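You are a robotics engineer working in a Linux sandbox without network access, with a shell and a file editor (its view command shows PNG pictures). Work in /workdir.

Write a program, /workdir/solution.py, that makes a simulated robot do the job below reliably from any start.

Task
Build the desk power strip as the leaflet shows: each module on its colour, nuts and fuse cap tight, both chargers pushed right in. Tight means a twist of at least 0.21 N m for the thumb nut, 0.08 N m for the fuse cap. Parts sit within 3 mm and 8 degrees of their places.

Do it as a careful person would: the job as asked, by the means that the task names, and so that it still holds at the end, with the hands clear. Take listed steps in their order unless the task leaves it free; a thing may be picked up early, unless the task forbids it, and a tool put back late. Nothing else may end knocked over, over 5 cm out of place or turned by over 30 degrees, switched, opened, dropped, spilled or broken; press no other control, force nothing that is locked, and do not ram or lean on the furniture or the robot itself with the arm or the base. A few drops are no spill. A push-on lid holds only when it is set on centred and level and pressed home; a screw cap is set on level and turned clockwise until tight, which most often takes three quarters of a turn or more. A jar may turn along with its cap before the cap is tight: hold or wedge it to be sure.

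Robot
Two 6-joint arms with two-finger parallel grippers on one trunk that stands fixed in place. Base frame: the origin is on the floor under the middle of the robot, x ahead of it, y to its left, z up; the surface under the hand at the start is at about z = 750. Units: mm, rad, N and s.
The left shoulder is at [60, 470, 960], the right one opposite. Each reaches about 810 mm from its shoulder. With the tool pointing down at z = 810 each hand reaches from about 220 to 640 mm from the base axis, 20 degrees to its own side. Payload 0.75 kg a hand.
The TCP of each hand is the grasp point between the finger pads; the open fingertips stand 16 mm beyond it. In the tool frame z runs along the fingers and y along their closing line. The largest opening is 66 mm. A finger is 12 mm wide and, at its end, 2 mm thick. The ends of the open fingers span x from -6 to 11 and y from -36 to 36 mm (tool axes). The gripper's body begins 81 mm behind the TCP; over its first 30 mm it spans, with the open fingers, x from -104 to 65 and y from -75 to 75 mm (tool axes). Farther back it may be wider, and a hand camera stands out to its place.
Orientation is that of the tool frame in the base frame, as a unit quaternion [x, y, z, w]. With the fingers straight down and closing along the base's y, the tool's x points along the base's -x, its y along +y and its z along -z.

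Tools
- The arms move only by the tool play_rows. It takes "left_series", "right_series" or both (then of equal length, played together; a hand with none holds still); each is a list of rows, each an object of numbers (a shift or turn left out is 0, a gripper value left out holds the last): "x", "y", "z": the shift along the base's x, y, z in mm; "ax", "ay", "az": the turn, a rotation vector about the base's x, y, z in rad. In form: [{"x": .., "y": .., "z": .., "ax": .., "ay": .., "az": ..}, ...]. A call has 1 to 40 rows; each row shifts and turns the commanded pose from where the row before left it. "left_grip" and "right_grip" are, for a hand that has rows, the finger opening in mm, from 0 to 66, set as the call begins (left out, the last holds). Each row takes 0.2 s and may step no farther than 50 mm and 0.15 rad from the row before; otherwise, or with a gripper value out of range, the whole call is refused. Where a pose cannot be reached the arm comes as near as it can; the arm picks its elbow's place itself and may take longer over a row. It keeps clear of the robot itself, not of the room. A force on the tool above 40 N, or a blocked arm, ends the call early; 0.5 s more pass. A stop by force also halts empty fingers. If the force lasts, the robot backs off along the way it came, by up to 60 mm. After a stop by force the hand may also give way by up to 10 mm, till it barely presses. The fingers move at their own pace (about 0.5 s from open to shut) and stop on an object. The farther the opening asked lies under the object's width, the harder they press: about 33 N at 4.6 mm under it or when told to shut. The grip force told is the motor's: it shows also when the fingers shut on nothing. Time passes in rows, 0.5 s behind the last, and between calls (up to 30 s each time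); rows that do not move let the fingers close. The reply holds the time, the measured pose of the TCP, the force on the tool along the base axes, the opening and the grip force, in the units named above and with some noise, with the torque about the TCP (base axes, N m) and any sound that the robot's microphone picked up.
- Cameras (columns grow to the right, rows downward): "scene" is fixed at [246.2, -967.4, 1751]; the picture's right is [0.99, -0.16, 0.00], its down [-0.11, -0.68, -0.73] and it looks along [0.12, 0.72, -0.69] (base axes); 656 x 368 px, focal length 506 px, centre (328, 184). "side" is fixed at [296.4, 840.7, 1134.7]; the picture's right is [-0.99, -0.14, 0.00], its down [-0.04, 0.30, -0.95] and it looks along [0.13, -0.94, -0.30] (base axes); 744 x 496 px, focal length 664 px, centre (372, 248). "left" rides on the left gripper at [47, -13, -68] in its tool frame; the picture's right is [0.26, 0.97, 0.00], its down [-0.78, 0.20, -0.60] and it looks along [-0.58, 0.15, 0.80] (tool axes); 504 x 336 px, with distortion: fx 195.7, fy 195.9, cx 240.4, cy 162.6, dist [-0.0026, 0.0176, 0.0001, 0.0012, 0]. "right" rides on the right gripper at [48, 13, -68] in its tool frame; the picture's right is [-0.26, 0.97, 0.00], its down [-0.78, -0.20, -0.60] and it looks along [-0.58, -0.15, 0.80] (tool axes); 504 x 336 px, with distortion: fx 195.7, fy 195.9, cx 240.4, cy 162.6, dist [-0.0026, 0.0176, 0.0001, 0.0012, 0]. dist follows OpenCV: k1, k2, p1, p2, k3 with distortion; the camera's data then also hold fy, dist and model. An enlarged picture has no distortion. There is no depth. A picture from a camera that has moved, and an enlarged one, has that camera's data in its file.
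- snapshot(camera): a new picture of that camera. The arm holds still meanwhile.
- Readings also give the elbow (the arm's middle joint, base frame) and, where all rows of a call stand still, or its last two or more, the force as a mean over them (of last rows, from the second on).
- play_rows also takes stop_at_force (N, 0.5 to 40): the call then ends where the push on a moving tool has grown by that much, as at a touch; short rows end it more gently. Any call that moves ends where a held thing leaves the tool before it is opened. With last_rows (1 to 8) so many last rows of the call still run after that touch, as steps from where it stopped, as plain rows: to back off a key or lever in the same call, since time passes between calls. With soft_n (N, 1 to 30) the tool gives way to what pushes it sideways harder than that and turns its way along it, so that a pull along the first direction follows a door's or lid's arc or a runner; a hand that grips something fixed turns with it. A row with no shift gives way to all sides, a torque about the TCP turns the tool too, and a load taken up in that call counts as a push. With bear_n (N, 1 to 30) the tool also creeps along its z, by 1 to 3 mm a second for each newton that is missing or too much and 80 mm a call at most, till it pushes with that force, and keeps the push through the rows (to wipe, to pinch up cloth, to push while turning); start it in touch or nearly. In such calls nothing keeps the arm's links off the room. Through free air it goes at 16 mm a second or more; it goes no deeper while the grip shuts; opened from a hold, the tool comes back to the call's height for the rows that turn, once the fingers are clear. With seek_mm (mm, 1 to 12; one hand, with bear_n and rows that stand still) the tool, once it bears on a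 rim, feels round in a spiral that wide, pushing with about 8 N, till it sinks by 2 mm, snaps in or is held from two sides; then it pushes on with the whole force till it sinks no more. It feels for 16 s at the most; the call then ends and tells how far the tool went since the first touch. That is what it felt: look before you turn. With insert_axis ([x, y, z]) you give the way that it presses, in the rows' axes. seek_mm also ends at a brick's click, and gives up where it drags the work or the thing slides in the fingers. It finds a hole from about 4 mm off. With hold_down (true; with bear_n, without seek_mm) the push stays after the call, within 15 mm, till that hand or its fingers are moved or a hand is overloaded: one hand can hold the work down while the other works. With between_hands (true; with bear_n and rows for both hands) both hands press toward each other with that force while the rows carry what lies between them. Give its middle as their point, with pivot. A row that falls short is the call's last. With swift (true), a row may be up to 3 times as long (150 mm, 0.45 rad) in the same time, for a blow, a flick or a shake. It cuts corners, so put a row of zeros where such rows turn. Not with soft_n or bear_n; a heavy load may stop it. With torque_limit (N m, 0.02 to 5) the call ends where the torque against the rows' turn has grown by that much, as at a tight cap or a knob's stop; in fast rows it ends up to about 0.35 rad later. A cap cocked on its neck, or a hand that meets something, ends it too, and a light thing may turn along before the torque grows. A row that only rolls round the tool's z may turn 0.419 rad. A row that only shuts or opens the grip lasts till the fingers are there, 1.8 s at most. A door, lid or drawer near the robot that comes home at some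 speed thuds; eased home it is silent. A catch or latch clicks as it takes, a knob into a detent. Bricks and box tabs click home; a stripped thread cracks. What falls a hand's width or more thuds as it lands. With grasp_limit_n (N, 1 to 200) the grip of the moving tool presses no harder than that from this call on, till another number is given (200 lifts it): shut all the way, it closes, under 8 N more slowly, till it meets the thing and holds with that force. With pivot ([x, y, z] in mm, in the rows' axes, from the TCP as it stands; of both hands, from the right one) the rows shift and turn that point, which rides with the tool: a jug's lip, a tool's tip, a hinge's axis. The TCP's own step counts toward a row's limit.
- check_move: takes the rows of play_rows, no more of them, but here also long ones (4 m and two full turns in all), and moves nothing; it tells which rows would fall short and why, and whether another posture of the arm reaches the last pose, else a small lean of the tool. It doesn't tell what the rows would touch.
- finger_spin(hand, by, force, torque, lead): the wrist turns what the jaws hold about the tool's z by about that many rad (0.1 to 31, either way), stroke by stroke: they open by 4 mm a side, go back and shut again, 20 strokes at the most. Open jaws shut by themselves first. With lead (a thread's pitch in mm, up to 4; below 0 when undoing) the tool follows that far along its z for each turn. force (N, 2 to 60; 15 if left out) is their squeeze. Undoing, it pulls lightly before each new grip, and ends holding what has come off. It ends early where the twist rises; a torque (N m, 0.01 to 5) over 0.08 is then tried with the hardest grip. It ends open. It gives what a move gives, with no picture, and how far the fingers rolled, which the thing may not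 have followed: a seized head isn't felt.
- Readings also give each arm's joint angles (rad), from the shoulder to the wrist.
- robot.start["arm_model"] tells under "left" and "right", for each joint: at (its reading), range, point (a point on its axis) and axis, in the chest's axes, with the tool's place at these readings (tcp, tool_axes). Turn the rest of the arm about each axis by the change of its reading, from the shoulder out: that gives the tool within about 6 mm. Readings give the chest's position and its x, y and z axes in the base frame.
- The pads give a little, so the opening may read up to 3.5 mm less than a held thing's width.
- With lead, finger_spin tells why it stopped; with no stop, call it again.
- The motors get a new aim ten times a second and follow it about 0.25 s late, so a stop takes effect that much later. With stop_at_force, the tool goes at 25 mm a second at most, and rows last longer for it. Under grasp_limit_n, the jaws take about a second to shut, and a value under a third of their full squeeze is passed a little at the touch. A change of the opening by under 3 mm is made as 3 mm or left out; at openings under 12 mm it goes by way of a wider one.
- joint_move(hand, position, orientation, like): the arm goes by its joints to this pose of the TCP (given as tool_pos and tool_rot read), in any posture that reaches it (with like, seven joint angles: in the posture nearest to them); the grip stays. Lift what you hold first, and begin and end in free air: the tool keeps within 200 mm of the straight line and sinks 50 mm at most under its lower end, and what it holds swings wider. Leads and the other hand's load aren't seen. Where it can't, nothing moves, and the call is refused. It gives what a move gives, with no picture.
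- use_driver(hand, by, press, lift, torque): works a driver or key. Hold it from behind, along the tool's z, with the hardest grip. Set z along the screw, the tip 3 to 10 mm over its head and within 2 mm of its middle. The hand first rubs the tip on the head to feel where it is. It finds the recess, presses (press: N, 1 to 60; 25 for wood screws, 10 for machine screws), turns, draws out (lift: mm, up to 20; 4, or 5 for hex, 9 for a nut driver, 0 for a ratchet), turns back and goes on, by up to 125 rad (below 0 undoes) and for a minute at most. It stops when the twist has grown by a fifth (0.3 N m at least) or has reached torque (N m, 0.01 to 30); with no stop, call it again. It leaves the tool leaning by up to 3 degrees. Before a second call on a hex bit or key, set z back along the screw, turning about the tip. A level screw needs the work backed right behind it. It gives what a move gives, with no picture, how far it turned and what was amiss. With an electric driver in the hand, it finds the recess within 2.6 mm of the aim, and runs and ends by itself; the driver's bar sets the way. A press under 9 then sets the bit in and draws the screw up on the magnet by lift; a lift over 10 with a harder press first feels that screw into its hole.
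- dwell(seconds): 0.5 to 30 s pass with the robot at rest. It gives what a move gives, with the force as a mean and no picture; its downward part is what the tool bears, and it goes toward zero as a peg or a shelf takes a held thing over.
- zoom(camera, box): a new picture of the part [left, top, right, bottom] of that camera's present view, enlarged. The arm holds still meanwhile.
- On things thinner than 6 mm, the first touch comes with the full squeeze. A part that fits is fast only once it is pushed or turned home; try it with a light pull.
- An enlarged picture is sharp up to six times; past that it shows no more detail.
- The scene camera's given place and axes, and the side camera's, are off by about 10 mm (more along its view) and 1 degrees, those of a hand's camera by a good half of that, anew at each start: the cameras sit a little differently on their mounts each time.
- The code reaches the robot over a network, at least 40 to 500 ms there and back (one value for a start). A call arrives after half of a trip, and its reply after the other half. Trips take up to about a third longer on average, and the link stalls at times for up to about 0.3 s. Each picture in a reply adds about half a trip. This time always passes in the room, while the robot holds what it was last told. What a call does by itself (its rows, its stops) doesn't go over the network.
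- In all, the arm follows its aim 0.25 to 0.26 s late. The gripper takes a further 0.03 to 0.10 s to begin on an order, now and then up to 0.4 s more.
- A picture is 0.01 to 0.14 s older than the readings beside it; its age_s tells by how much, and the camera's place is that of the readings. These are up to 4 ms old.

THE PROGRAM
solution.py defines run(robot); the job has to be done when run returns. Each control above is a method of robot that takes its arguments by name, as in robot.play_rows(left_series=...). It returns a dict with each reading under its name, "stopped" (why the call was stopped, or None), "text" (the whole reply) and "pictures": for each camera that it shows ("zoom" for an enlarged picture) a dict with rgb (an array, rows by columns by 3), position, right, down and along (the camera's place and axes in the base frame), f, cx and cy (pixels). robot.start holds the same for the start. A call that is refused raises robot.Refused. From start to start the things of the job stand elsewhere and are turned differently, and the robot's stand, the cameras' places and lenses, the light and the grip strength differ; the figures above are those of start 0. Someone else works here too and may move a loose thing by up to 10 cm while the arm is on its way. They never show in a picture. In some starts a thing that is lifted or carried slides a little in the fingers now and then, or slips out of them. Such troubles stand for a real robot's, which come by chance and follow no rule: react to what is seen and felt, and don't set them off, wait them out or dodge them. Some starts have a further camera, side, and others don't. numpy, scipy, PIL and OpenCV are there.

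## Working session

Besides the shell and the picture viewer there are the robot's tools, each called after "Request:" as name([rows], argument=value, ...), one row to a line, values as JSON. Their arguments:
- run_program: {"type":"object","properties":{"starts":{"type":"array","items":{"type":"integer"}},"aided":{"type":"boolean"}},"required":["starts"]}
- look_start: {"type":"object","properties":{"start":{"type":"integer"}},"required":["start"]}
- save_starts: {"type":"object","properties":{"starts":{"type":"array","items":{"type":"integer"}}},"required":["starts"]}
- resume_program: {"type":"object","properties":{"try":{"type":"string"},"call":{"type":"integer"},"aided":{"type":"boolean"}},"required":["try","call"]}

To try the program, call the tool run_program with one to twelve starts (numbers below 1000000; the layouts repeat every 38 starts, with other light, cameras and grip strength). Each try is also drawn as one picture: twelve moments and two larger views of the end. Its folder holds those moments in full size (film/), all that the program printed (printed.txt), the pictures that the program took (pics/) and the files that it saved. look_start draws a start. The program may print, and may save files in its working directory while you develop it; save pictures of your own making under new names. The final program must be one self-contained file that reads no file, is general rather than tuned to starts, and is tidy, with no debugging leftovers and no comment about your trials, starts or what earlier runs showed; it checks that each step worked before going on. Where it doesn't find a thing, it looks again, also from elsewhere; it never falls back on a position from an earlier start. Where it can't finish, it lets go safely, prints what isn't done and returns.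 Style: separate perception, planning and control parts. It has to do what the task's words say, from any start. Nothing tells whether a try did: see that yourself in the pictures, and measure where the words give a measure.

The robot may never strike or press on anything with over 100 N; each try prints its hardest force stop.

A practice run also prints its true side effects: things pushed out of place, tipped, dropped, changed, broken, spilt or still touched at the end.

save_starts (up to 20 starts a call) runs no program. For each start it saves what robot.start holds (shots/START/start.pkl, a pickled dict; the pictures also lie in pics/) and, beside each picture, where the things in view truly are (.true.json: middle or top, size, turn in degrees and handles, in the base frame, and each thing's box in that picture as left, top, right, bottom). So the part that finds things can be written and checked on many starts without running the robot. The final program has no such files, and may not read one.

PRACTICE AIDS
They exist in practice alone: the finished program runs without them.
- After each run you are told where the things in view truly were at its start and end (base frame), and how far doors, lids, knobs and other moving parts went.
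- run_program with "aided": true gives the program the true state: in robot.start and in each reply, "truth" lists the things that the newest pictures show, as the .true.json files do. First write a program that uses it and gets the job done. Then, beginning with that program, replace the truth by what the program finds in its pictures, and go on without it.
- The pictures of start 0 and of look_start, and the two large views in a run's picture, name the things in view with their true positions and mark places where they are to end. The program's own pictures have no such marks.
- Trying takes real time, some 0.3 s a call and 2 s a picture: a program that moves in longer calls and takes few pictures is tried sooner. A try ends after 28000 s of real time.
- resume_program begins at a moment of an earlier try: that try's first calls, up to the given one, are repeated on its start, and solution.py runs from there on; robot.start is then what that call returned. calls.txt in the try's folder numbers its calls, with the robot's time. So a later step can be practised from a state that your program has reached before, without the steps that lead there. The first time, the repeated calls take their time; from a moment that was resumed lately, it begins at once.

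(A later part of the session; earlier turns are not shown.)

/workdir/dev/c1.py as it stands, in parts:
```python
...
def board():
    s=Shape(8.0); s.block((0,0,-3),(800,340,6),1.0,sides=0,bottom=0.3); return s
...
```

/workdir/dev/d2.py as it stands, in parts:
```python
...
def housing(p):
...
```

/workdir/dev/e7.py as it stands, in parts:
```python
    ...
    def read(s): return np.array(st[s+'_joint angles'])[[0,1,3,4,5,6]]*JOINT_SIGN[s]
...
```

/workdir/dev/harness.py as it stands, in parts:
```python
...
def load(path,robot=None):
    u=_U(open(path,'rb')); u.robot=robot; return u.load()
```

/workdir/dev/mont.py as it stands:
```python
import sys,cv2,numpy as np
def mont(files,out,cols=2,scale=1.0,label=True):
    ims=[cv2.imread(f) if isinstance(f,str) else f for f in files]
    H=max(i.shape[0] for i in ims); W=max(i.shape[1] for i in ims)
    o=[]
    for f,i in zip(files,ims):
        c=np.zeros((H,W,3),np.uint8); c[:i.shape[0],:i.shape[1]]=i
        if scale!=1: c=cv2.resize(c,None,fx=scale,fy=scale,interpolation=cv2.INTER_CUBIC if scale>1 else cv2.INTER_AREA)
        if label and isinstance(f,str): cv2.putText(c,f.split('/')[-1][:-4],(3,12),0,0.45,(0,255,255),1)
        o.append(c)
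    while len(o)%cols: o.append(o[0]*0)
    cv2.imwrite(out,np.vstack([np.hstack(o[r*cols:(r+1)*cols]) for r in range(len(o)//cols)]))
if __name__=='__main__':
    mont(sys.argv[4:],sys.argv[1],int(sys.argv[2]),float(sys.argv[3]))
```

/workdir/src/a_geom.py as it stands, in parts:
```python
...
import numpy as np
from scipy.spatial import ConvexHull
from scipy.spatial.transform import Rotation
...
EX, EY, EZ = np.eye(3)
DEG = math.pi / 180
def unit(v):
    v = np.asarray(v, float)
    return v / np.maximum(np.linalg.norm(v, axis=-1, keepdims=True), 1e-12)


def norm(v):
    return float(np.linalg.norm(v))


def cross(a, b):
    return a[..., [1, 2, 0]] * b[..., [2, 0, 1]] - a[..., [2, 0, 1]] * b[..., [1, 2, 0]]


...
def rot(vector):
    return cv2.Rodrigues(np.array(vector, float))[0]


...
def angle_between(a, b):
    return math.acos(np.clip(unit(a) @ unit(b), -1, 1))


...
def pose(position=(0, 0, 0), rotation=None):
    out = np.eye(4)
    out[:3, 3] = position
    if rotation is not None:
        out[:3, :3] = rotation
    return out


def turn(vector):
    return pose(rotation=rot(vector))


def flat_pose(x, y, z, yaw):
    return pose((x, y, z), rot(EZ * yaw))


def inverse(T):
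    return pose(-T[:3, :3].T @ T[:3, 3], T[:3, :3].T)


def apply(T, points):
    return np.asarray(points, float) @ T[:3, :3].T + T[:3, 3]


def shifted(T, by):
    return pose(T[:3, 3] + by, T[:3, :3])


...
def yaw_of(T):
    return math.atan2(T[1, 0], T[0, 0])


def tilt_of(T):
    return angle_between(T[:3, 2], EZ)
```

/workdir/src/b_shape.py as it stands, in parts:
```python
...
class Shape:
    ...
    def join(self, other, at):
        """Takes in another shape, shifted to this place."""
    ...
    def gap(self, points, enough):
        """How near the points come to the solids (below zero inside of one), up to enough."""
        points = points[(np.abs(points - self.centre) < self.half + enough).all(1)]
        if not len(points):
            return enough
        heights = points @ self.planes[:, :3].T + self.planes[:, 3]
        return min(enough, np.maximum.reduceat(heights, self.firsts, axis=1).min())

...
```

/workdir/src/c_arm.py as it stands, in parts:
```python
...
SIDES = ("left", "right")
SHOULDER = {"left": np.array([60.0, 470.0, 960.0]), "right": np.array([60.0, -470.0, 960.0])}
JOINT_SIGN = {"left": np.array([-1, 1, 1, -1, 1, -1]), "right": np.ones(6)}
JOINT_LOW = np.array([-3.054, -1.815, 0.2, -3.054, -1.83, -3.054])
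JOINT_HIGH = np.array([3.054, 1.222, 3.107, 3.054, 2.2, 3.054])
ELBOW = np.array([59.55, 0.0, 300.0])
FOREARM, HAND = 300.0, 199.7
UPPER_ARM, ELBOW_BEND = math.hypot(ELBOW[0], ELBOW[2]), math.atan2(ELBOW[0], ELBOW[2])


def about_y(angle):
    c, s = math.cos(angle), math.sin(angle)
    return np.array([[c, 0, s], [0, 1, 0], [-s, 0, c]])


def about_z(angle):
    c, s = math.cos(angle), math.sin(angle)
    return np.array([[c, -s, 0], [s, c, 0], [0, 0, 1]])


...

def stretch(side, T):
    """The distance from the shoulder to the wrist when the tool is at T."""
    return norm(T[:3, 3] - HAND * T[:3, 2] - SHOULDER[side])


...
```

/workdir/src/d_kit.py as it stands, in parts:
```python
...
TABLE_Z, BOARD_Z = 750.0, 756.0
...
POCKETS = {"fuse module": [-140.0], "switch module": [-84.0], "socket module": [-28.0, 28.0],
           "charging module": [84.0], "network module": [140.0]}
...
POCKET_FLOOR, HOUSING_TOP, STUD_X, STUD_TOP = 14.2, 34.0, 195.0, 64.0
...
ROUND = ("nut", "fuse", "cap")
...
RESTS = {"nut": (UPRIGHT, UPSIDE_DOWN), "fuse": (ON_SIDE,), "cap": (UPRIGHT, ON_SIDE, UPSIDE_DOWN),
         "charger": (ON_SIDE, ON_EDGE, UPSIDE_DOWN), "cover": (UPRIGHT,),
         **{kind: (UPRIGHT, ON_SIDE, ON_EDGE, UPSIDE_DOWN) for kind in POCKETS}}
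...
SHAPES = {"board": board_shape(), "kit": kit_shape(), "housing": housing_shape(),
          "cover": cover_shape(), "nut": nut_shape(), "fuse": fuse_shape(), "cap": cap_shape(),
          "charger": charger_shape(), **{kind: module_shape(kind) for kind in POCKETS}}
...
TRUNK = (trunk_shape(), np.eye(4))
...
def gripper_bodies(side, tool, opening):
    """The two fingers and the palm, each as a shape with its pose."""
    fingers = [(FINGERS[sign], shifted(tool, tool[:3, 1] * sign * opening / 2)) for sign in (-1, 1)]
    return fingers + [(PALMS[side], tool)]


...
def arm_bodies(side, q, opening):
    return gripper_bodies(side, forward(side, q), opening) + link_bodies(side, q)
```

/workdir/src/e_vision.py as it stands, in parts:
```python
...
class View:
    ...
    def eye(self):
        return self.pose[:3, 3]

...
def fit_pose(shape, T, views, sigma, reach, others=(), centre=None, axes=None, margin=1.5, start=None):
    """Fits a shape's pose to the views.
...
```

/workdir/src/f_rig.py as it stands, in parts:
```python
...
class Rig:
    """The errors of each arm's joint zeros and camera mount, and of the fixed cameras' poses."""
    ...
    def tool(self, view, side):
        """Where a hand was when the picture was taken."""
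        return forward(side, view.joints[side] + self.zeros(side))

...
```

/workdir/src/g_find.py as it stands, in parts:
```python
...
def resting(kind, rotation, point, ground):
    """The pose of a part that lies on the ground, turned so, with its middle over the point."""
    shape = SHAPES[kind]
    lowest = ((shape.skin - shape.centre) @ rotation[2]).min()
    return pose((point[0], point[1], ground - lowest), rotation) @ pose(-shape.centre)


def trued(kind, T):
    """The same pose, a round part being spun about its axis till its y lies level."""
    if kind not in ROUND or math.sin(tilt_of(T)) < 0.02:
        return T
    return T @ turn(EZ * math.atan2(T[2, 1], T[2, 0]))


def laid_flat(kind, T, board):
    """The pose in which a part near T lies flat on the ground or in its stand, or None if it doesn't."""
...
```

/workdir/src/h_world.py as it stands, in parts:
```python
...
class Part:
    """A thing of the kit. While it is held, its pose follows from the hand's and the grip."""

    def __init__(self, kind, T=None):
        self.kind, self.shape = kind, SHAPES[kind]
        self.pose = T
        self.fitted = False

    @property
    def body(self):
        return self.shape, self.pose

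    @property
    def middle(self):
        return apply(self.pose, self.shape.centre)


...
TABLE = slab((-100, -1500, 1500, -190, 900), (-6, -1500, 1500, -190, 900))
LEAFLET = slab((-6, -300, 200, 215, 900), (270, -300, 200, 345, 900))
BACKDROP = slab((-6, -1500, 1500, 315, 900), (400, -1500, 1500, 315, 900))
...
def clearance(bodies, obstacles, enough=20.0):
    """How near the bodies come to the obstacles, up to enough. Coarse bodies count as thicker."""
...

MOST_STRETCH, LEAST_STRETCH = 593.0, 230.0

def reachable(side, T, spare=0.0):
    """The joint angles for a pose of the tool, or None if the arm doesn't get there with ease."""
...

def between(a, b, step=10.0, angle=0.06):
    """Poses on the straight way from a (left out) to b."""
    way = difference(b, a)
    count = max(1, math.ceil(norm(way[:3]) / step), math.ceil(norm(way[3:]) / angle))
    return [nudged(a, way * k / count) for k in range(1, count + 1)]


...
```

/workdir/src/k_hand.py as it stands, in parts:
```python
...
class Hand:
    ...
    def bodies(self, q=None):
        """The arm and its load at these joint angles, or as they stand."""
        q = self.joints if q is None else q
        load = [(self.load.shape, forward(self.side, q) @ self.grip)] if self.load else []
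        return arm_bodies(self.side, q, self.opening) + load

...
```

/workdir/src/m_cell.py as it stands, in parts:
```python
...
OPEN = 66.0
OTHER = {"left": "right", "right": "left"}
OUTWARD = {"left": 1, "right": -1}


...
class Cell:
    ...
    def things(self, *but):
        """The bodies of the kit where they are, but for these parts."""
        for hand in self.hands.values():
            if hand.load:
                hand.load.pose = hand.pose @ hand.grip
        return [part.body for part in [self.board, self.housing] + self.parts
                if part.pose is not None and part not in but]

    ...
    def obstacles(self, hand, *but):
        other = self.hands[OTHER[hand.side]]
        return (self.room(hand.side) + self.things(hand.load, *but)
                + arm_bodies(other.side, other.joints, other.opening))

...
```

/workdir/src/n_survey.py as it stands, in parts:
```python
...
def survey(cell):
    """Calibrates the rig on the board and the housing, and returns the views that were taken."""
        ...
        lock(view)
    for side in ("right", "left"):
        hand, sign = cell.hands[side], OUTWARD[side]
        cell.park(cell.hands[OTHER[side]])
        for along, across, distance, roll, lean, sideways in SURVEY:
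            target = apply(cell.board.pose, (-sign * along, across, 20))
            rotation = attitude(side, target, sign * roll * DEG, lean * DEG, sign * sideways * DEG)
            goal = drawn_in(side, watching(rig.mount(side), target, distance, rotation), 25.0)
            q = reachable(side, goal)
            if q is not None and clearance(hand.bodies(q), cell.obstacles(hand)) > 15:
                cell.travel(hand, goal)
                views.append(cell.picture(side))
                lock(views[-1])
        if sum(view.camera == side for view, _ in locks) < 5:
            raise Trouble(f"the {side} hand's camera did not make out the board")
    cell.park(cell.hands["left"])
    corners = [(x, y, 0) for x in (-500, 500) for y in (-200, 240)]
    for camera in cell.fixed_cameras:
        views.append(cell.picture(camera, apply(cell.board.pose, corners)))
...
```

View /tmp/m.png

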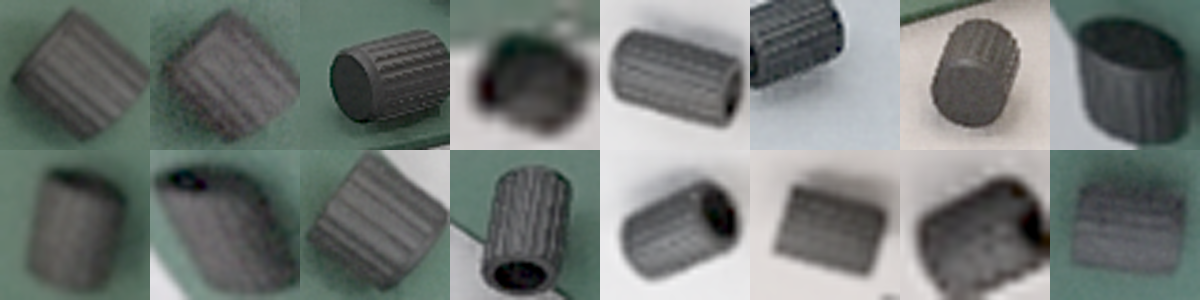

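```bash
cd /workdir; python3 - <<'EOF'
p='/workdir/src/c_arm.py'; s=open(p).read()
a=s.index('def stretch')
s=s[:a]+'''def wrist_from_shoulder(side, T):
    return T[..., :3, 3] - HAND * T[..., :3, 2] - SHOULDER[side]


def joints_for(side, T):
    """The joint angles (elbow up, wrist bent down) that put the tool at T, or as near as can be."""
    x, y, z = np.moveaxis(wrist_from_shoulder(side, T), -1, 0)
    cosine = (x * x + y * y + z * z - UPPER_ARM ** 2 - FOREARM ** 2) / (2 * UPPER_ARM * FOREARM)
    bend, waist = np.arccos(np.clip(cosine, -1, 1)), np.arctan2(y, x)
    lift = np.arctan2(np.hypot(x, y), z) - np.arctan2(FOREARM * np.sin(bend), UPPER_ARM + FOREARM * np.cos(bend))
    cw, sw, cp, sp = np.cos(waist), np.sin(waist), np.cos(lift + bend), np.sin(lift + bend)
    forearm = np.stack([cw * cp, sw * cp, -sp, -sw, cw, 0 * cw, cw * sp, sw * sp, cp], -1)
    R = forearm.reshape(T.shape[:-2] + (3, 3)) @ T[..., :3, :3]
    return np.stack([waist, lift - ELBOW_BEND, bend + ELBOW_BEND, np.arctan2(R[..., 1, 2], R[..., 0, 2]),
                     np.arccos(np.clip(R[..., 2, 2], -1, 1)), np.arctan2(R[..., 2, 1], -R[..., 2, 0])], -1)


def strain(side, T, spare=0.0):
    """How awkward these poses of the tool are for an arm; infinite where it doesn't get there with ease."""
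    q, far = joints_for(side, T), np.linalg.norm(wrist_from_shoulder(side, T), axis=-1)
    easy = (((q > JOINT_LOW + 0.17) & (q < JOINT_HIGH - 0.17)).all(-1) & (q[..., 4] > 0.25)
            & (np.abs(q[..., 3]) < 2.0) & (far > LEAST_STRETCH) & (far < MOST_STRETCH - spare))
    cost = (0.25 * q[..., 3] ** 2 + np.maximum(0.6 - q[..., 4], 0) + 0.02 * q[..., 5] ** 2
            + (np.maximum(far - 550, 0) / 60) ** 2)
    return np.where(easy, cost, np.inf)


def drawn_in(side, T, spare=10.0):
    """The pose, shifted level toward the shoulder as far as it takes to be within reach."""
    wrist = wrist_from_shoulder(side, T)
    most = math.sqrt(max((MOST_STRETCH - spare) ** 2 - wrist[2] ** 2, 1.0))
    return shifted(T, np.r_[wrist[:2], 0] * min(0.0, most / norm(wrist[:2]) - 1))
'''
s=s.replace('''JOINT_SIGN = {"left": np.array([-1, 1, 1, -1, 1, -1]), "right": np.ones(6)}
''','''OTHER = {"left": "right", "right": "left"}
OUTWARD = {"left": 1, "right": -1}
''')
s=s.replace('''math.atan2(ELBOW[0], ELBOW[2])
''','''math.atan2(ELBOW[0], ELBOW[2])
LEAST_STRETCH, MOST_STRETCH = 230.0, 593.0
''')
open(p,'w').write(s)
p='/workdir/src/h_world.py'; s=open(p).read()
a=s.index('MOST_STRETCH, LEAST_STRETCH'); b=s.index('def between')
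s=s[:a]+s[b:]
s=s.replace('''    """A thing of the kit. While it is held, its pose follows from the hand's and the grip."""

    def __init__(self, kind, T=None):
        self.kind, self.shape = kind, SHAPES[kind]
        self.pose = T
        self.fitted = False
''','''    """A thing of the kit: where it was last seen, whether that is sure, and its seat once it is fitted."""

    def __init__(self, kind, T=None):
        self.kind, self.shape = kind, SHAPES[kind]
        self.pose, self.sure, self.seat = T, False, None
''')
open(p,'w').write(s)
p='/workdir/src/n_survey.py'; s=open(p).read()
s=s.replace('''            q = reachable(side, goal)
            if q is not None and clearance(hand.bodies(q), cell.obstacles(hand)) > 15:
''','''            if strain(side, goal) < np.inf and clearance(hand.bodies(joints_for(side, goal)), cell.obstacles(hand)) > 15:
''')
open(p,'w').write(s)
p='/workdir/src/m_cell.py'; s=open(p).read()
s=s.replace('''OTHER = {"left": "right", "right": "left"}
OUTWARD = {"left": 1, "right": -1}
''','')
open(p,'w').write(s)
EOF
cat > src/i_plan.py <<'EOF'


# ======================================================================================
# Planning: grasps, and the way of a part through the hands to its seat.
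# ======================================================================================

# A grasp is the tool's pose in the part's frame, and the part's width between the pads.
Grasp = collections.namedtuple("Grasp", "tool width")
PAD, AXIAL_PAD, TIP_PAD = np.array([3.3, 0, 11.0]), np.array([0, 0, 11.0]), np.array([3.3, 0, 14.2])
FROM_ABOVE = (0, 10, -10, 20, -20, 30, -30, 45, -45)
FROM_SIDE = (90, -90, 75, -75, 105, -105, 60, -60)
FROM_BELOW = (180, 160, 200, 135, 225)
HOVER, OPEN = 45.0, 66.0


def grasps(point, closing, width, leans, pad=PAD):
    """Grasps at a point of a part, leaned about the closing line by these angles from its top."""
    found = []
    for lean in leans:
        approach = rot(closing * lean * DEG) @ -EZ
        rotation = np.c_[cross(closing, approach), closing, approach]
        found.append(Grasp(pose(point - rotation @ pad, rotation), width))
    return found


GRASPS = {
    **dict.fromkeys(POCKETS, grasps(28.5 * EZ, EX, 35, FROM_ABOVE) + grasps(28.5 * EZ, EY, 38, FROM_ABOVE)
                    + grasps(10 * EZ, EX, 42, FROM_SIDE + FROM_BELOW) + grasps(10 * EZ, EY, 45, FROM_SIDE + FROM_BELOW)),
    "cover": [grasp for x in (-112, -56, 56, 112) for grasp in grasps((x, 0, 7.5), EX, 19, FROM_ABOVE[:7])],
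    "nut": grasps(11 * EZ, EY, 28, FROM_ABOVE + FROM_SIDE, AXIAL_PAD) + grasps(8.5 * EZ, EY, 28, FROM_BELOW, AXIAL_PAD),
    "fuse": grasps(27 * EZ, EY, 6.3, FROM_ABOVE) + grasps(7 * EZ, EY, 6.3, FROM_SIDE[:6], TIP_PAD),
    "cap": (grasps(28 * EZ, EY, 26, FROM_ABOVE, AXIAL_PAD) + grasps(10 * EZ, EY, 26, FROM_SIDE)
            + grasps(8 * EZ, EY, 26, FROM_BELOW, AXIAL_PAD)),
    "charger": [grasp for closing, width in ((EY, 36), (EX, 26))
                for grasp in grasps(44 * EZ, closing, width, FROM_ABOVE) + grasps(26 * EZ, closing, width, FROM_SIDE)]
    + grasps(25 * EZ, EX, 26, FROM_BELOW)}
LEAN_COSTS = {"nut": 5.0, "fuse": 4.0, "cap": 5.0, "charger": 3.0}
LAYING_COST, PASSING_COST = 1.5, 2.5


def symmetries(kind, step=15):
    """The turns that leave a part as it was."""
    turns = [turn(EZ * angle * DEG) for angle in range(0, 360, step if kind in ROUND else 180)]
    middle = pose(SHAPES[kind].centre)
    ends = [np.eye(4), middle @ turn(EY * math.pi) @ inverse(middle)] if kind == "fuse" else [np.eye(4)]
    return np.array([end @ spin for end in ends for spin in turns])


def laying_places(kind, board, things):
    """Poses in which a part can be laid on free spots of the board, those in its middle first."""
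    spots = []
    for x, y in sorted(itertools.product(range(-240, 241, 20), range(-130, -29, 20)),
                       key=lambda spot: abs(spot[0]) + 0.8 * abs(spot[1] + 105)):
        spot = apply(board, (x, y, 10))
        if (len(spots) < 6 and all(norm(spot - other) > 55 for other in spots)
                and all(shape.gap(apply(inverse(T), [spot]), 52) >= 52 for shape, T in things)):
            spots.append(spot)
    rotations = [board[:3, :3] @ about_z(yaw * DEG) @ rest for rest in RESTS[kind]
                 for yaw in ([0] if kind in ROUND and abs(rest[2, 2]) > 0.9 else range(0, 360, 30))]
    return [resting(kind, rotation, spot, BOARD_Z) for spot in spots for rotation in rotations if kind != "cover"]


def meeting_place(shape, giver, given, taken, spare, obstacles):
    """The cost and the pose of a part in which it can go from one hand's grasp to the other's, or None."""
    taker, back = OTHER[giver], pose(-HOVER * EZ)
    for giver_back, taker_back in ((0, 0), (0, 20), (20, 0)):
        if clearance(gripper_bodies(giver, given.tool @ pose(-giver_back * EZ), given.width + spare),
                     gripper_bodies(taker, taken.tool @ pose(-taker_back * EZ), taken.width + spare), 4.0) < 3.0:
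            return None
    a, b = given.tool[:3, 2], taken.tool[:3, 2]
    across = unit(a - b)
    down = unit(a + b) if norm(a + b) > 0.1 else unit(cross(given.tool[:3, 1], across))
    in_part = pose(shape.centre, np.c_[across, down, cross(across, down)])
    inward = -OUTWARD[giver] * EY
    level = np.c_[inward, -EZ, cross(inward, -EZ)]
    places = np.array([pose((x, 0, z), rot((slope, 0, yaw)) @ about_y(spin * DEG) @ level)
                       for x in (330, 400, 470) for z in (880, 930, 980) for spin in range(0, 360, 15)
                       for slope in (0, -0.4, 0.4) for yaw in (0, -0.4, 0.4)]) @ inverse(in_part)
    costs = (places[:, 2, 3] - 880) / 400
    for side, grasp in ((giver, given), (taker, taken)):
        costs = costs + (strain(side, places @ grasp.tool, 20) + strain(side, places @ grasp.tool @ back, 20)) / 4
    for k in np.argsort(costs)[:min(25, np.isfinite(costs).sum())]:
        arms = [arm_bodies(side, joints_for(side, places[k] @ grasp.tool), grasp.width + spare)
                for side, grasp in ((giver, given), (taker, taken))]
        if clearance(arms[0] + arms[1], obstacles) > 18 and clearance(arms[0][2:], arms[1][2:]) > 8:
            return costs[k], places[k]
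    return None


# What to do next: "pick", "lay", "pass" or "seat"; by which hand (for "pass", the taker) and with
# which grasp; the part's pose meanwhile; and how much wider than the part the jaws may open.
Step = collections.namedtuple("Step", "action side grasp pose spare")


class Route:
    """The cheapest chain of picks, layings-down and hand-overs that takes a part to one of its seats.

    The graph's nodes are places of the part and holds of a hand on it. Reach is known for all
    links at the outset; whether the hands find room is tried only along the cheapest chain.
    """

    def __init__(self, part, held, seats, layings, obstacles, spare):
        """held is the side and the grasp that hold the part now, if any."""
        self.part, self.obstacles, self.spare = part, obstacles, spare
        self.holds = [(side, grasp) for side in SIDES for grasp in GRASPS[part.kind]] + ([held] if held else [])
        self.places = np.array([part.pose] + seats + layings)
        self.turns = symmetries(part.kind)
        self.first_hold, self.ends = len(self.places), np.arange(1, 1 + len(seats))
        size = self.first_hold + len(self.holds)
        self.start = size - 1 if held else 0
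        self.options = np.stack([self._hold_costs(side, grasp) for side, grasp in self.holds], 1)
        self.costs = np.full((size, size), np.inf)
        self.costs[:self.first_hold, self.first_hold:] = self.options.min(2)
        self.costs[self.first_hold:, :self.first_hold] = self.options.min(2).T
        self.costs[self.first_hold:, self.first_hold:] = self._passing_costs()
        self.costs[self.ends] = self.costs[:, 0] = self.costs[:, self.start] = np.inf
        self.steps = {}

    def _hold_costs(self, side, grasp):
        """The cost of this hold at each place, for each of the part's symmetries."""
        tools = self.places[:, None] @ self.turns @ grasp.tool
        lean = np.arccos(np.clip(-tools[..., 2, 2], -1, 1))
        weights = np.full((len(self.places), 1), 1.8)
        weights[self.ends] = LEAN_COSTS.get(self.part.kind, 1.8)
        costs = np.where(lean < 55 * DEG, 0.01 + weights * lean ** 2, np.inf)
        costs[self.ends[-1] + 1:] += LAYING_COST / 2
        upright = np.isfinite(costs)
        costs[upright] += (strain(side, tools[upright]) + strain(side, pose(HOVER * EZ) @ tools[upright])) / 2
        return costs

    def _passing_costs(self):
        approaches = np.array([grasp.tool[:3, 2] for _, grasp in self.holds])
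        turned = approaches @ symmetries(self.part.kind, 90)[:, :3, :3].transpose(0, 2, 1)
        opposed = (approaches @ turned.transpose(0, 2, 1)).min(0) < math.cos(74 * DEG)
        left = np.array([side == "left" for side, _ in self.holds])
        return np.where(opposed & (left[:, None] != left) & (self.part.kind != "cover"), PASSING_COST, np.inf)

    def _try_hold(self, place, hold, action):
        side, grasp = self.holds[hold]
        costs = self.options[place, hold]
        for k in np.argsort(costs)[:min(8, np.isfinite(costs).sum())]:
            T = self.places[place] @ self.turns[k]
            spare = min(self.spare, 8.0) if action == "seat" else self.spare
            if all(clearance(gripper_bodies(side, shifted(T @ grasp.tool, lift * EZ), grasp.width + spare),
                             self.obstacles, 3.0) > self.spare / 10 for lift in (0, 15, 30)):
                return costs[k], Step(action, side, grasp, T, spare)
        return np.inf, None

    def _try_passing(self, first, second):
        (giver, given), (taker, grasp) = self.holds[first], self.holds[second]
        best = np.inf, None
        for T in symmetries(self.part.kind, 90):
            taken = Grasp(T @ grasp.tool, grasp.width)
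            if angle_between(given.tool[:3, 2], taken.tool[:3, 2]) > 74 * DEG:
                found = meeting_place(self.part.shape, giver, given, taken, self.spare, self.obstacles)
                if found and PASSING_COST + found[0] / 4 < best[0]:
                    best = PASSING_COST + found[0] / 4, Step("pass", taker, taken, found[1], self.spare)
        return best

    def _try(self, a, b):
        if a < self.first_hold:
            return self._try_hold(a, b - self.first_hold, "pick")
        if b < self.first_hold:
            return self._try_hold(b, a - self.first_hold, "seat" if b in self.ends else "lay")
        return self._try_passing(a - self.first_hold, b - self.first_hold)

    def plan(self):
        """The steps of the cheapest chain, or None if there is no chain."""
        for _ in range(400):
            totals, before = dijkstra(self.costs, indices=self.start, return_predecessors=True)
            chain = [self.ends[totals[self.ends].argmin()]]
            if totals[chain[0]] == np.inf:
                break
            while chain[0] != self.start:
                chain.insert(0, before[chain[0]])
            links = list(zip(chain, chain[1:]))
            untried = [link for link in links if link not in self.steps]
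            if not untried:
                return [self.steps[link] for link in links]
            link = min(untried, key=min)
            self.costs[link], self.steps[link] = self._try(*link)
        return None
EOF
sed -i 's/^from scipy.spatial import ConvexHull/from scipy.sparse.csgraph import dijkstra\nfrom scipy.spatial import ConvexHull/' src/a_geom.py
sed -i '/^OPEN = 66.0$/d' src/m_cell.py
cat > dev/t19.py <<'EOF'
exec(open('/workdir/dev/lib.py').read())
KINDS={'cover frame':'cover','thumb nut':'nut','phone charger':'charger','fuse cap':'cap'}
def world(i):
    th=things(i); h=[t for t in th if t['name']=='strip housing'][0]; H=flat_pose(*h['centre'][:2],756,h['yaw']*DEG)@pose((3.5,0,0)); B=H@pose((0,-35,0))
    fn=f'/tmp/found{i}.pkl'
    if os.path.exists(fn):
        cell,_,_=load(glob.glob(f'/workdir/runs/0[12][68]_start{i}/survey.pkl')[0]); H,B=cell.housing.pose,cell.board.pose
        parts=[]
        for s,k,T in load(fn):
            f=laid_flat(k,T,B); parts.append(Part(k,trued(k,T) if f is None else f))
    else:
        parts=[]
        for t in th:
            k=KINDS.get(t['name'],t['name'])
            if k in GRASPS and k!='fuse':
                R=about_z(t['yaw']*DEG)@(about_y(90*DEG) if t['tilt']>45 else np.eye(3)); c=np.array(t['centre'],float)
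                parts.append(Part(k,pose(c-R@SHAPES[k].centre,R)))
    parts.append(Part('fuse',B@pose((270,10,0))))
    return B,H,parts
SEATS={**{k:[(x,0,POCKET_FLOOR) for x in POCKETS[k]] for k in POCKETS},'cover':[(0,0,47)],'nut':[(-195,0,54.7),(195,0,54.7)],'fuse':[(-140,0,48)],'cap':[(-140,0,53)],'charger':[(-28,0,34.2),(28,0,34.2)]}
for i in map(int,sys.argv[1:]):
    B,H,parts=world(i); out=[]; t00=time.time(); worst=0
    for kind in SEATS:
        seats=[H@pose(s) for s in SEATS[kind]]
        for part in [p for p in parts if p.kind==kind]:
            t=time.time(); th=[(SHAPES['housing'],H)]+[p.body for p in parts if p is not part]
            obs=th+[(s,B) for s in (SHAPES['board'],TABLE,LEAFLET,BACKDROP)]+[TRUNK]
            for spare in (13,6):
                plan=Route(part,None,seats,laying_places(kind,B,th),obs,spare).plan()
                if plan: break
            worst=max(worst,time.time()-t)
            if not plan: out.append(kind[:4]+':NONE'); continue
            d=''.join({'pick':'','lay':'_','pass':'>','seat':'='}[s.action]+(s.side[0].upper() if s.action in('pick','pass') else '')+(('%.0f'%(180-tilt_of(s.pose@s.grasp.tool)/DEG)) if s.action!='pass' and tilt_of(s.pose@s.grasp.tool)<165*DEG else '') for s in plan)
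            if len(d)>2 or spare<13: out.append(kind[:2]+('m' if 'module' in kind else kind[2])+':'+d+('!' if spare<13 else ''))
            k=np.argmin([norm(s[:3,3]-plan[-1].pose[:3,3]) for s in seats]); part.pose=seats.pop(k)
            if kind=='cover': part.pose=H@pose((0,0,34))
    print(i,'%.0f/%.0fs'%(worst,time.time()-t00),' '.join(out),flush=True)
EOF
export OMP_NUM_THREADS=1; (timeout 550 python3 dev/t19.py $(seq 0 18) > /tmp/a.txt 2>&1 & timeout 550 python3 dev/t19.py $(seq 19 37) > /tmp/b.txt 2>&1; wait); cat /tmp/a.txt /tmp/b.txt
```

```text
0 2/3s swm:L20=20 som:L30=30 som:R20=20 chm:L_R= nem:L_R= cove:NONE fus:R>L= cap:R>L= cha:R30=30
1 2/3s som:L20=20 char:NONE nem:L_R30=30 cove:NONE fus:R>L= cap:R>L= cha:R20>L_R>L= cha:R>L=20!
2 0/1s chm:L_R= nem:L_R= cov:R=! fus:R30=30 cap:R>L= char:NONE char:NONE
3 0/1s swm:R20=20 som:L20=20 chm:L_R= nem:L_R= cov:R=! nut:R_45R= fus:R30=30 cap:R>L= cha:R>L=20
4 2/3s chm:L_R= nem:L_R= cove:NONE fus:R>L= cap:R>L= cha:R>L=
5 0/1s som:L20=20 chm:L_20R= nem:L_R= cov:R=! fus:R20=20 cap:R>L= cha:R>L=20 cha:R>L=30
6 2/4s chm:L20=20 nem:L_R= cove:NONE fus:R>L= cap:R>L= cha:R45=45 cha:R>L_R>L=
7 2/2s som:L30=30 chm:L_R= nem:L_R= cove:NONE fus:R>L= cap:R>L= cha:R30=30 cha:R45=45
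8 2/2s som:L30=30 chm:L_R= nem:L_R= cove:NONE fus:R>L= cap:R>L= cha:R20=20 cha:R45=45
9 0/1s swm:R20=20 som:L20_20R= chm:L20_20R= nem:L_R= cov:R=! fus:R30=30 cap:R>L= cha:R_L>R=
10 2/3s nem:L30=30 cov:L=! fus:R>L= cap:R>L= cha:R30=30 cha:R>L=
11 1/2s swm:L20=20 som:L20=20 sock:NONE chm:L20_20R20=20 nem:L_R= cove:NONE fus:R>L= cap:R>L= cha:R45=45 cha:R>L_L45=45
12 2/3s chm:L30=30 nem:L_R= cove:NONE fus:R>L= cap:R>L= cha:R20=20 cha:R30=30
13 2/3s som:L20=20 som:L45=45 chm:L_R30=30 nem:L_R20=20 cove:NONE fus:R>L= cap:R>L= cha:R>L_L45=45 cha:R>L=45
14 2/3s swm:L20=20 som:L20=20 som:L45=45 chm:L_R30=30 nem:L_R20=20 cove:NONE fus:R>L= cap:R>L= cha:R45_45R>L=20 cha:R>L=45
15 2/3s som:R20=20 chm:L_R= nem:L_R= cove:NONE fus:R>L= cap:R>L= cha:R20=20 cha:R>L=20
16 1/2s som:L30=30 char:NONE nem:L_R45=45 cove:NONE nut:L20=20 nut:L_R20=20 fus:R>L= cap:R>L= cha:R20>L_L45=45! cha:R39>L_L45=45!
17 0/1s swm:R20=20 som:L20=20 chm:L_R= nem:L_R= cov:R=! fus:R30=30 cap:R>L= cha:R20=20
18 0/1s swm:R20=20 som:L_R= chm:L_R= nem:L_R= cov:R=! fus:R30=30 cap:R>L=
19 2/3s swm:L20=20 som:L20=20 som:L30=30 chm:L_R= nem:L_R= cove:NONE fus:R>L= cap:R>L= cha:R20=20 cha:R=30
20 2/3s som:L30=30 chm:L_R= nem:L_R= cove:NONE fus:R>L= cap:R>L= char:NONE char:NONE
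21 2/3s chm:L_R= nem:L_R= cove:NONE fus:R>L= cap:R>L= cha:R>L=
22 2/3s som:L20=20 som:L_R20=20 chm:L_R= nem:L_R= cove:NONE fus:R>L= cap:R>L= cha:R>L=20! cha:R45=45
23 2/2s som:L20=20 som:L45=45 chm:L_R30=30 nem:L_R20=20 cove:NONE fus:R>L= cap:R>L= cha:R45_45R>L=20 cha:R>L=45
24 2/3s som:L20=20 chm:L_R= nem:L_R= cove:NONE fus:R>L= cap:R>L= cha:R30=30 cha:R>L=
25 2/2s swm:L30=30 som:L20_20R20=20 som:R30=30 chm:L30_30R= nem:L_R= cove:NONE fus:R>L= cap:R>L= cha:R20=20 cha:R_R45=45
26 2/3s som:L20=20 chm:L_R20=20 nem:L_R= cove:NONE fus:R>L= cap:R>L= cha:R30=30 cha:R>L=
27 1/2s fum:L30=30 swm:R45=45 som:R20=20 chm:L20_20R= nem:L_R= cove:NONE fus:R>L=20 cap:R>L=20 cha:R_L>R=20
28 0/1s som:L_R= chm:L_R= nem:L_R= cov:R=! fus:R20=20 cap:R>L= cha:R45=45
29 0/0s chm:L30=30 nem:L_R= cov:R=! fus:R30=30 cap:R_L=
30 2/3s chm:L20=20 nem:L_R= cove:NONE fus:R>L= cap:R>L= cha:R20=20 cha:R>L=
31 2/3s nem:L30=30 cov:L=! fus:R>L= cap:R>L= cha:R>L= cha:R>L=
32 2/3s fum:L20=20 swm:R_L30=30 som:L20_20R= som:R30=30 chm:L20_20R= nem:L_R= cove:NONE fus:R>L=20 cap:R>L= char:NONE cha:R45=45
33 2/2s som:L20=20 som:R20=20 chm:L_R= nem:L_R= cove:NONE fus:R>L= cap:R>L= cha:R>L=20
34 0/1s swm:R20=20 som:L_R= chm:L_R= nem:L_R= cove:NONE fus:R30=30 cap:R>L= cha:R45=45
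35 2/3s som:L20=20 som:L45=45 chm:L_R30=30 nem:L_R20=20 cove:NONE fus:R>L= cap:R>L= char:NONE cha:R>L_L45=45
36 2/3s swm:L20=20 som:L20=20 som:L45=45 chm:L20_20R30=30 nem:L_R20=20 cove:NONE fus:R>L= cap:R>L= cha:R45_45R>L=20 cha:R>L_L45=45
37 2/3s som:L20=20 som:R30=30 chm:L_R= nem:L_R= cove:NONE fus:R>L= cap:R>L= cha:R20=20 cha:R>L=20
```

```bash
cd /workdir; python3 - <<'EOF'
p='/workdir/src/i_plan.py'; s=open(p).read()
s=s.replace('''    """Grasps at a point of a part, leaned about the closing line by these angles from its top."""
    found = []
    for lean in leans:
        approach = rot(closing * lean * DEG) @ -EZ
        rotation = np.c_[cross(closing, approach), closing, approach]
        found.append(Grasp(pose(point - rotation @ pad, rotation), width))
''','''    """Grasps at a point of a part, leaned about the closing line by these angles from its top.

    From above, the fingertips reach equally far down at every lean.
    """
    found = []
    for lean in np.radians(leans):
        approach = rot(closing * lean) @ -EZ
        rotation = np.c_[cross(closing, approach), closing, approach]
        rise = 5.4 * abs(math.sin(lean)) + 5 * (math.cos(lean) - 1) if abs(lean) < 50 * DEG else 0
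        found.append(Grasp(pose(point + rise * EZ - rotation @ pad, rotation), width))
''')
s=s.replace("28.5 * EZ","27.5 * EZ").replace("grasps(44 * EZ","grasps(43 * EZ").replace("grasps(27 * EZ, EY, 6.3","grasps(26 * EZ, EY, 6.3").replace("(x, 0, 7.5), EX","(x, 0, 7.8), EX")
open(p,'w').write(s)
p='/workdir/dev/t19.py'; s=open(p).read()
s=s.replace("'cover':[(0,0,47)]","'cover':[(0,0,48)]")
s=s.replace("plan=Route(part,None,seats,laying_places(kind,B,th),obs,spare).plan()","r=Route(part,None,seats,laying_places(kind,B,th),obs,spare); plan=r.plan()")
s=s.replace("out.append(kind[:4]+':NONE'); continue","""out.append(kind+':NONE@%s tried%d picks%d/%d seats%d/%d'%(apply(inverse(B),part.middle).astype(int),len(r.steps),np.isfinite(r.costs[0]).sum(),np.isfinite(r.options[0].min(1)).sum(),np.isfinite(r.costs[:,r.ends]).sum(),np.isfinite(r.options[r.ends].min(2)).sum())); continue""")
s=s.replace("if len(d)>2 or spare<13:","if ('45' in d or spare<13 or d.count('_')+d.count('>')>1 or kind=='cover'):")
open(p,'w').write(s)
EOF
export OMP_NUM_THREADS=1; (timeout 550 python3 dev/t19.py $(seq 0 18) > /tmp/a.txt 2>&1 & timeout 550 python3 dev/t19.py $(seq 19 37) > /tmp/b.txt 2>&1; wait); cat /tmp/a.txt /tmp/b.txt
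```

```text
0 2/2s cov:R20=20
1 2/3s charging module:NONE@[-270   95   17] tried0 picks16/16 seats0/0 cov:L20=20! cha:R20>L_R>L= cha:R>L=20!
2 0/1s cov:R= charger:NONE@[386  98  13] tried4 picks0/4 seats44/44 charger:NONE@[386  98  13] tried4 picks0/4 seats44/44
3 0/1s cov:R= nut:R_45R=
4 2/2s cov:R=
5 0/1s cov:R=
6 2/4s cov:L20=20 cha:R45=45 cha:R>L_R>L=
7 2/2s cov:R30=30 cha:R45=45
8 2/2s cov:R30=30 cha:R45=45
9 0/1s cov:R= cha:R_L>R=
10 2/3s cov:L=
11 1/2s socket module:NONE@[-64 -48  17] tried0 picks20/20 seats0/0 cover:NONE@[  0 130   6] tried0 picks0/0 seats17/17 cha:R45=45 cha:R>L_L45=45
12 2/2s cov:L20=20
13 1/2s som:L45=45 cover:NONE@[  0 130   6] tried0 picks0/0 seats17/17 cha:R>L_L45=45 cha:R>L=45
14 2/3s som:L45=45 cov:L30=30! cha:R45_45R>L=20 cha:R>L=45
15 2/3s cov:R30=30
16 1/2s charging module:NONE@[-269   94   17] tried0 picks13/13 seats0/0 nem:L_R45=45 cov:L30=30! cha:R20>L_L45=45! cha:R39>L_L45=45!
17 0/1s cov:R=
18 0/1s cov:R=
19 2/2s cov:R30=30
20 2/2s cov:L20=20! charger:NONE@[308  65  11] tried5 picks0/5 seats34/34 charger:NONE@[244  44   5] tried10 picks0/10 seats34/34
21 2/2s cov:R=
22 2/3s cov:R20=20 cha:R>L=20! cha:R45=45
23 2/3s som:L45=45 cov:L30=30! cha:R45_45R>L=20 cha:R>L=45
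24 2/3s cov:L30=30
25 2/2s cov:R30=30 cha:R>L=45
26 2/2s cov:L30=30
27 1/2s swm:R45=45 cov:R20=20 cha:R_L>R=20
28 0/1s cov:R= cha:R45=45
29 0/0s cov:R=
30 2/3s cov:L=
31 2/2s cov:L=
32 2/2s cov:R20=20 charger:NONE@[316 130  13] tried4 picks0/4 seats23/23 cha:R45=45
33 2/2s cov:R20=20
34 0/1s cov:R= cha:R45=45
35 2/3s som:L45=45 cov:L30=30! charger:NONE@[255  50  13] tried2 picks0/2 seats15/15 cha:R>L_L45=45
36 2/3s som:L45=45 cov:L30=30! cha:R45_45R>L=20 cha:R>L_L45=45
37 2/3s cover:NONE@[  3 143   6] tried2 picks0/2 seats29/29
```

```bash
cd /workdir; python3 - <<'EOF'
p='/workdir/src/c_arm.py'; s=open(p).read()
s=s.replace('''    easy = (((q > JOINT_LOW + 0.17) & (q < JOINT_HIGH - 0.17)).all(-1) & (q[..., 4] > 0.25)
            & (np.abs(q[..., 3]) < 2.0) & (far > LEAST_STRETCH) & (far < MOST_STRETCH - spare))
    cost = (0.25 * q[..., 3] ** 2 + np.maximum(0.6 - q[..., 4], 0) + 0.02 * q[..., 5] ** 2
            + (np.maximum(far - 550, 0) / 60) ** 2)
''','''    easy = (((q > EASY_LOW) & (q < EASY_HIGH - spare / 300)).all(-1)
            & (far > LEAST_STRETCH) & (far < MOST_STRETCH - spare))
    cost = (0.25 * q[..., 3] ** 2 + np.maximum(0.6 - q[..., 4], 0) + 0.02 * q[..., 5] ** 2
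            + (np.maximum(far - 550, 0) / 60) ** 2 + (np.maximum(q[..., 1] - 1.05, 0) / 0.2) ** 2)
''')
s=s.replace('''ELBOW = np.array''','''EASY_LOW = np.array([-2.9, -1.65, 0.4, -2.0, 0.25, -2.88])
EASY_HIGH = np.array([2.9, 1.18, 2.9, 2.0, 2.03, 2.88])
ELBOW = np.array''')
open(p,'w').write(s)
p='/workdir/src/i_plan.py'; s=open(p).read()
s=s.replace('''# A grasp is the tool's pose in the part's frame, and the part's width between the pads.
Grasp = collections.namedtuple("Grasp", "tool width")''','''# A grasp is the tool's pose in the part's frame, the part's width between the pads, and a cost if it is poor.
Grasp = collections.namedtuple("Grasp", "tool width cost", defaults=[0.0])''')
s=s.replace("FROM_ABOVE = (0, 10, -10, 20, -20, 30, -30, 45, -45)","FROM_ABOVE = (0, 10, -10, 20, -20, 30, -30, 38, -38, 46, -46, 54, -54)")
s=s.replace("FROM_SIDE = (90, -90, 75, -75, 105, -105, 60, -60)","FROM_SIDE = (90, -90, 75, -75, 105, -105, 120, -120)")
s=s.replace("def grasps(point, closing, width, leans, pad=PAD):","def grasps(point, closing, width, leans, pad=PAD, cost=0.0):")
s=s.replace("if abs(lean) < 50 * DEG","if abs(lean) < 60 * DEG").replace("rotation @ pad, rotation), width))","rotation @ pad, rotation), width, cost))")
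s=s.replace("EX, 19, FROM_ABOVE[:7])","EX, 19, FROM_ABOVE[:11])")
s=s.replace('''    + grasps(25 * EZ, EX, 26, FROM_BELOW)}''','''    + grasps(25 * EZ, EX, 26, FROM_BELOW)
    + [grasp for z, out, sign in itertools.product((22, 34, 46), (0, 10), (-1, 1))
       for grasp in grasps((-sign * out, 0, z), EY, 36, sign * np.array((75, 90, 105)), cost=0.3 + out / 10)]}''')
s=s.replace("np.where(lean < 55 * DEG, 0.01 + weights","np.where(lean < 56 * DEG, 0.01 + grasp.cost + weights")
open(p,'w').write(s)
p='/workdir/dev/t19.py'; s=open(p).read()
s=s.replace("if ('45' in d or spare<13 or d.count('_')+d.count('>')>1 or kind=='cover'):","if ('46' in d or '54' in d or spare<13 or d.count('_')+d.count('>')>1 or kind=='cover' and len(d)>2):")
open(p,'w').write(s)
EOF
python3 - <<'EOF'
exec(open('/workdir/dev/lib.py').read())
print([(apply(g.tool,PAD).round(),g.tool[:3,2].round(1)) for g in GRASPS['charger'][-8:-5]])
print({i:[t['centre'][:2] for t in things(i) if t['name']=='strip housing'][0] for i in (1,11,13,14,16,23,27,35,36,37)})
EOF
export OMP_NUM_THREADS=1; (timeout 550 python3 dev/t19.py $(seq 0 18) > /tmp/a.txt 2>&1 & timeout 550 python3 dev/t19.py $(seq 19 37) > /tmp/b.txt 2>&1; wait); cat /tmp/a.txt /tmp/b.txt | awk 'NF>2'
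```

```text
0 2/2s cov:R20=20
1 1/3s cov:L30=30 cha:R20>L_R>L=
2 0/1s charger:NONE@[386  98  13] tried29 picks0/29 seats70/70 charger:NONE@[386  98  13] tried29 picks0/29 seats70/70
6 2/2s cov:L20=20 cha:R54=54
7 1/2s cov:R20=20
8 2/2s cov:R20=20
9 0/1s cha:R_L>R=
11 1/2s cov:R38=38 cha:R54=54
12 2/2s cov:L20=20
13 1/2s cov:L38=38 cha:R46=46
14 1/2s cov:L38=38 cha:R46=46
15 2/3s cov:R20=20
16 1/2s cov:L30=30 cha:R46_44L52=38 cha:R38>L_L52=38
19 1/2s cov:R20=20
20 1/3s cov:L30=30 charger:NONE@[244  44   5] tried50 picks0/50 seats32/32
22 1/2s cov:R20=20 cha:R>L=20!
23 1/2s cov:L38=38 cha:R46=46
24 1/2s cov:L20=20
25 2/2s cov:R20=20 cha:R36=54
26 2/2s cov:L20=20
27 0/1s cov:R20=20 cha:R_L>R=20
32 2/3s cov:R20=20 cha:R_L>R=20
33 2/2s cov:R20=20
35 1/2s cov:L38=38 cha:R30>L=20! cha:R46=46
36 2/3s cov:L30=30 cha:R46=46 cha:R>L_L52=38
37 2/3s cov:R20=20Traceback (most recent call last):
  File "<stdin>", line 1, in <module>
  File "<string>", line 3, in <module>
ModuleNotFoundError: No module named 'mont'
```

```bash
cd /workdir; export OMP_NUM_THREADS=1; (python3 dev/t14.py 1 2 5 12  > /tmp/a.txt 2>&1 & python3 dev/t14.py 27 29 31 36 37 > /tmp/b.txt 2>&1; wait); cat /tmp/a.txt /tmp/b.txt | cut -c1-200 | grep -E ' e[0-9]| 10 '; python3 dev/t19.py 2 31 36
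cat > dev/t20.py <<'EOF'
exec(open('/workdir/dev/lib.py').read())
for i in map(int,sys.argv[1:]):
    cell,views,n=load(glob.glob(f'/workdir/runs/0[12][68]_start{i}/survey.pkl')[0]); e=cell.rig.errors
    for s in SIDES: print(i,s,e[Rig.BLOCKS[s]]*np.r_[np.full(6,57.3),1,1,1,np.full(3,57.3)])
    print('  ',' '.join('%s%.2f/%.0f'%(v.camera[0],f.support,norm(f.pose[:3,3]-cell.board.pose[:3,3])) for v in views for f in [fit_pose(SHAPES['kit'],cell.board.pose,[v],(.3,.3,.3,.001,.001,.001),1)]))
    th=things(i); h=[t for t in th if t['name']=='strip housing'][0]; print('  housing',apply(cell.housing.pose,(-3.5,0,0))[:2]-h['centre'][:2],yaw_of(cell.housing.pose)/DEG,h['yaw'],(inverse(cell.board.pose)@cell.housing.pose)[:3,3])
EOF
python3 dev/t20.py 20 36 16 3
```

```text
29 29s 11 cover 0.74 | char 0.84, char 0.82, nut 0.77, switM 0.77, cap 0.76, sockM 0.73, fuseM 0.71, nut 0.68, netwM 0.69 t3/0, charM 0.64, sockM 0.64 e7 t149/10
2 0/1s charger:NONE@[386  98  13] tried29 picks0/29 seats70/70
31 2/2s 
36 2/3s cov:L30=30 cha:R46=46 charger:NONE@[383  71  13] tried39 picks0/39 seats20/20
20 left [ 0.8  -0.39  0.06 -4.35 -1.17  0.12  3.81  3.58 11.57  0.06 -0.09 -0.11]
20 right [-1.04 -0.06  0.15  0.21  2.42  1.19  3.72 -0.4   2.15 -0.27 -0.61 -0.47]
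   r0.84/0 r0.86/0 r0.72/0 r0.85/0 r0.87/0 r0.70/0 r0.85/0 r0.84/0 r0.86/0 l0.82/0 l0.85/1 l0.75/0 l0.85/0 l0.86/0 l0.73/0 l0.86/0 l0.87/0 l0.92/0 s0.36/0 s0.83/0
  housing [-0.33 -7.1 ] -90.29668128258992 -90.0 [ 0.02 34.83  0.  ]
36 left [-0.63  0.03 -0.1   1.04  0.2   0.76  0.21 -1.57  6.16 -0.18 -0.42 -0.3 ]
36 right [-1.15  0.12 -0.32  2.6   2.11  0.18 -3.75  4.36 13.66 -0.26 -0.06  0.  ]
   r0.81/0 r0.80/0 r0.69/0 r0.87/0 r0.88/0 r0.70/0 r0.73/0 r0.85/0 r0.79/0 r0.81/0 r0.70/0 l0.90/0 l0.86/0 l0.75/0 l0.88/0 l0.88/0 l0.71/0 l0.90/0 l0.83/0 l0.79/0 s0.78/0 s0.78/0
  housing [-2.71 -0.91] -90.03440879004683 -90.0 [ 0.09 34.99  0.  ]
16 left [ -0.18   0.16  -0.2    0.63   3.18   1.09   4.21   2.74 -12.6   -0.19  -0.16  -0.14]
16 right [-0.38 -0.36  0.34  1.34  2.38 -0.58 -1.38 -0.71 -6.61 -0.34 -0.16 -0.12]
   r0.80/0 r0.83/0 r0.72/0 r0.87/1 r0.84/1 r0.52/0 r0.62/1 r0.75/0 r0.78/0 r0.80/0 l0.90/0 l0.94/0 l0.84/0 l0.86/1 l0.82/0 l0.63/0 l0.87/1 l0.94/0 l0.70/0 s0.37/0 s0.51/0
  housing [-9.16  0.32] -89.48683332576873 -89.0 [ 0.27 34.38  0.  ]
3 left [ 1.78 -0.45  0.33 -4.15 -0.39 -0.48  8.67 -2.29 -4.52 -0.05 -0.37 -0.38]
3 right [ 0.24  0.03  0.04 -0.37 -2.12 -2.4   2.92  1.8  -6.62  0.3  -0.15 -0.21]
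   r0.74/0 r0.77/0 r0.75/0 r0.80/0 r0.80/0 r0.65/1 r0.78/0 r0.77/0 r0.81/0 l0.77/0 l0.86/0 l0.71/0 l0.86/0 l0.81/0 l0.68/0 l0.85/0 l0.90/0 l0.87/0 s0.83/0 s0.37/0
  housing [5.09 0.73] -89.6353343343889 -90.0 [ 0.08 35.27  0.  ]
```

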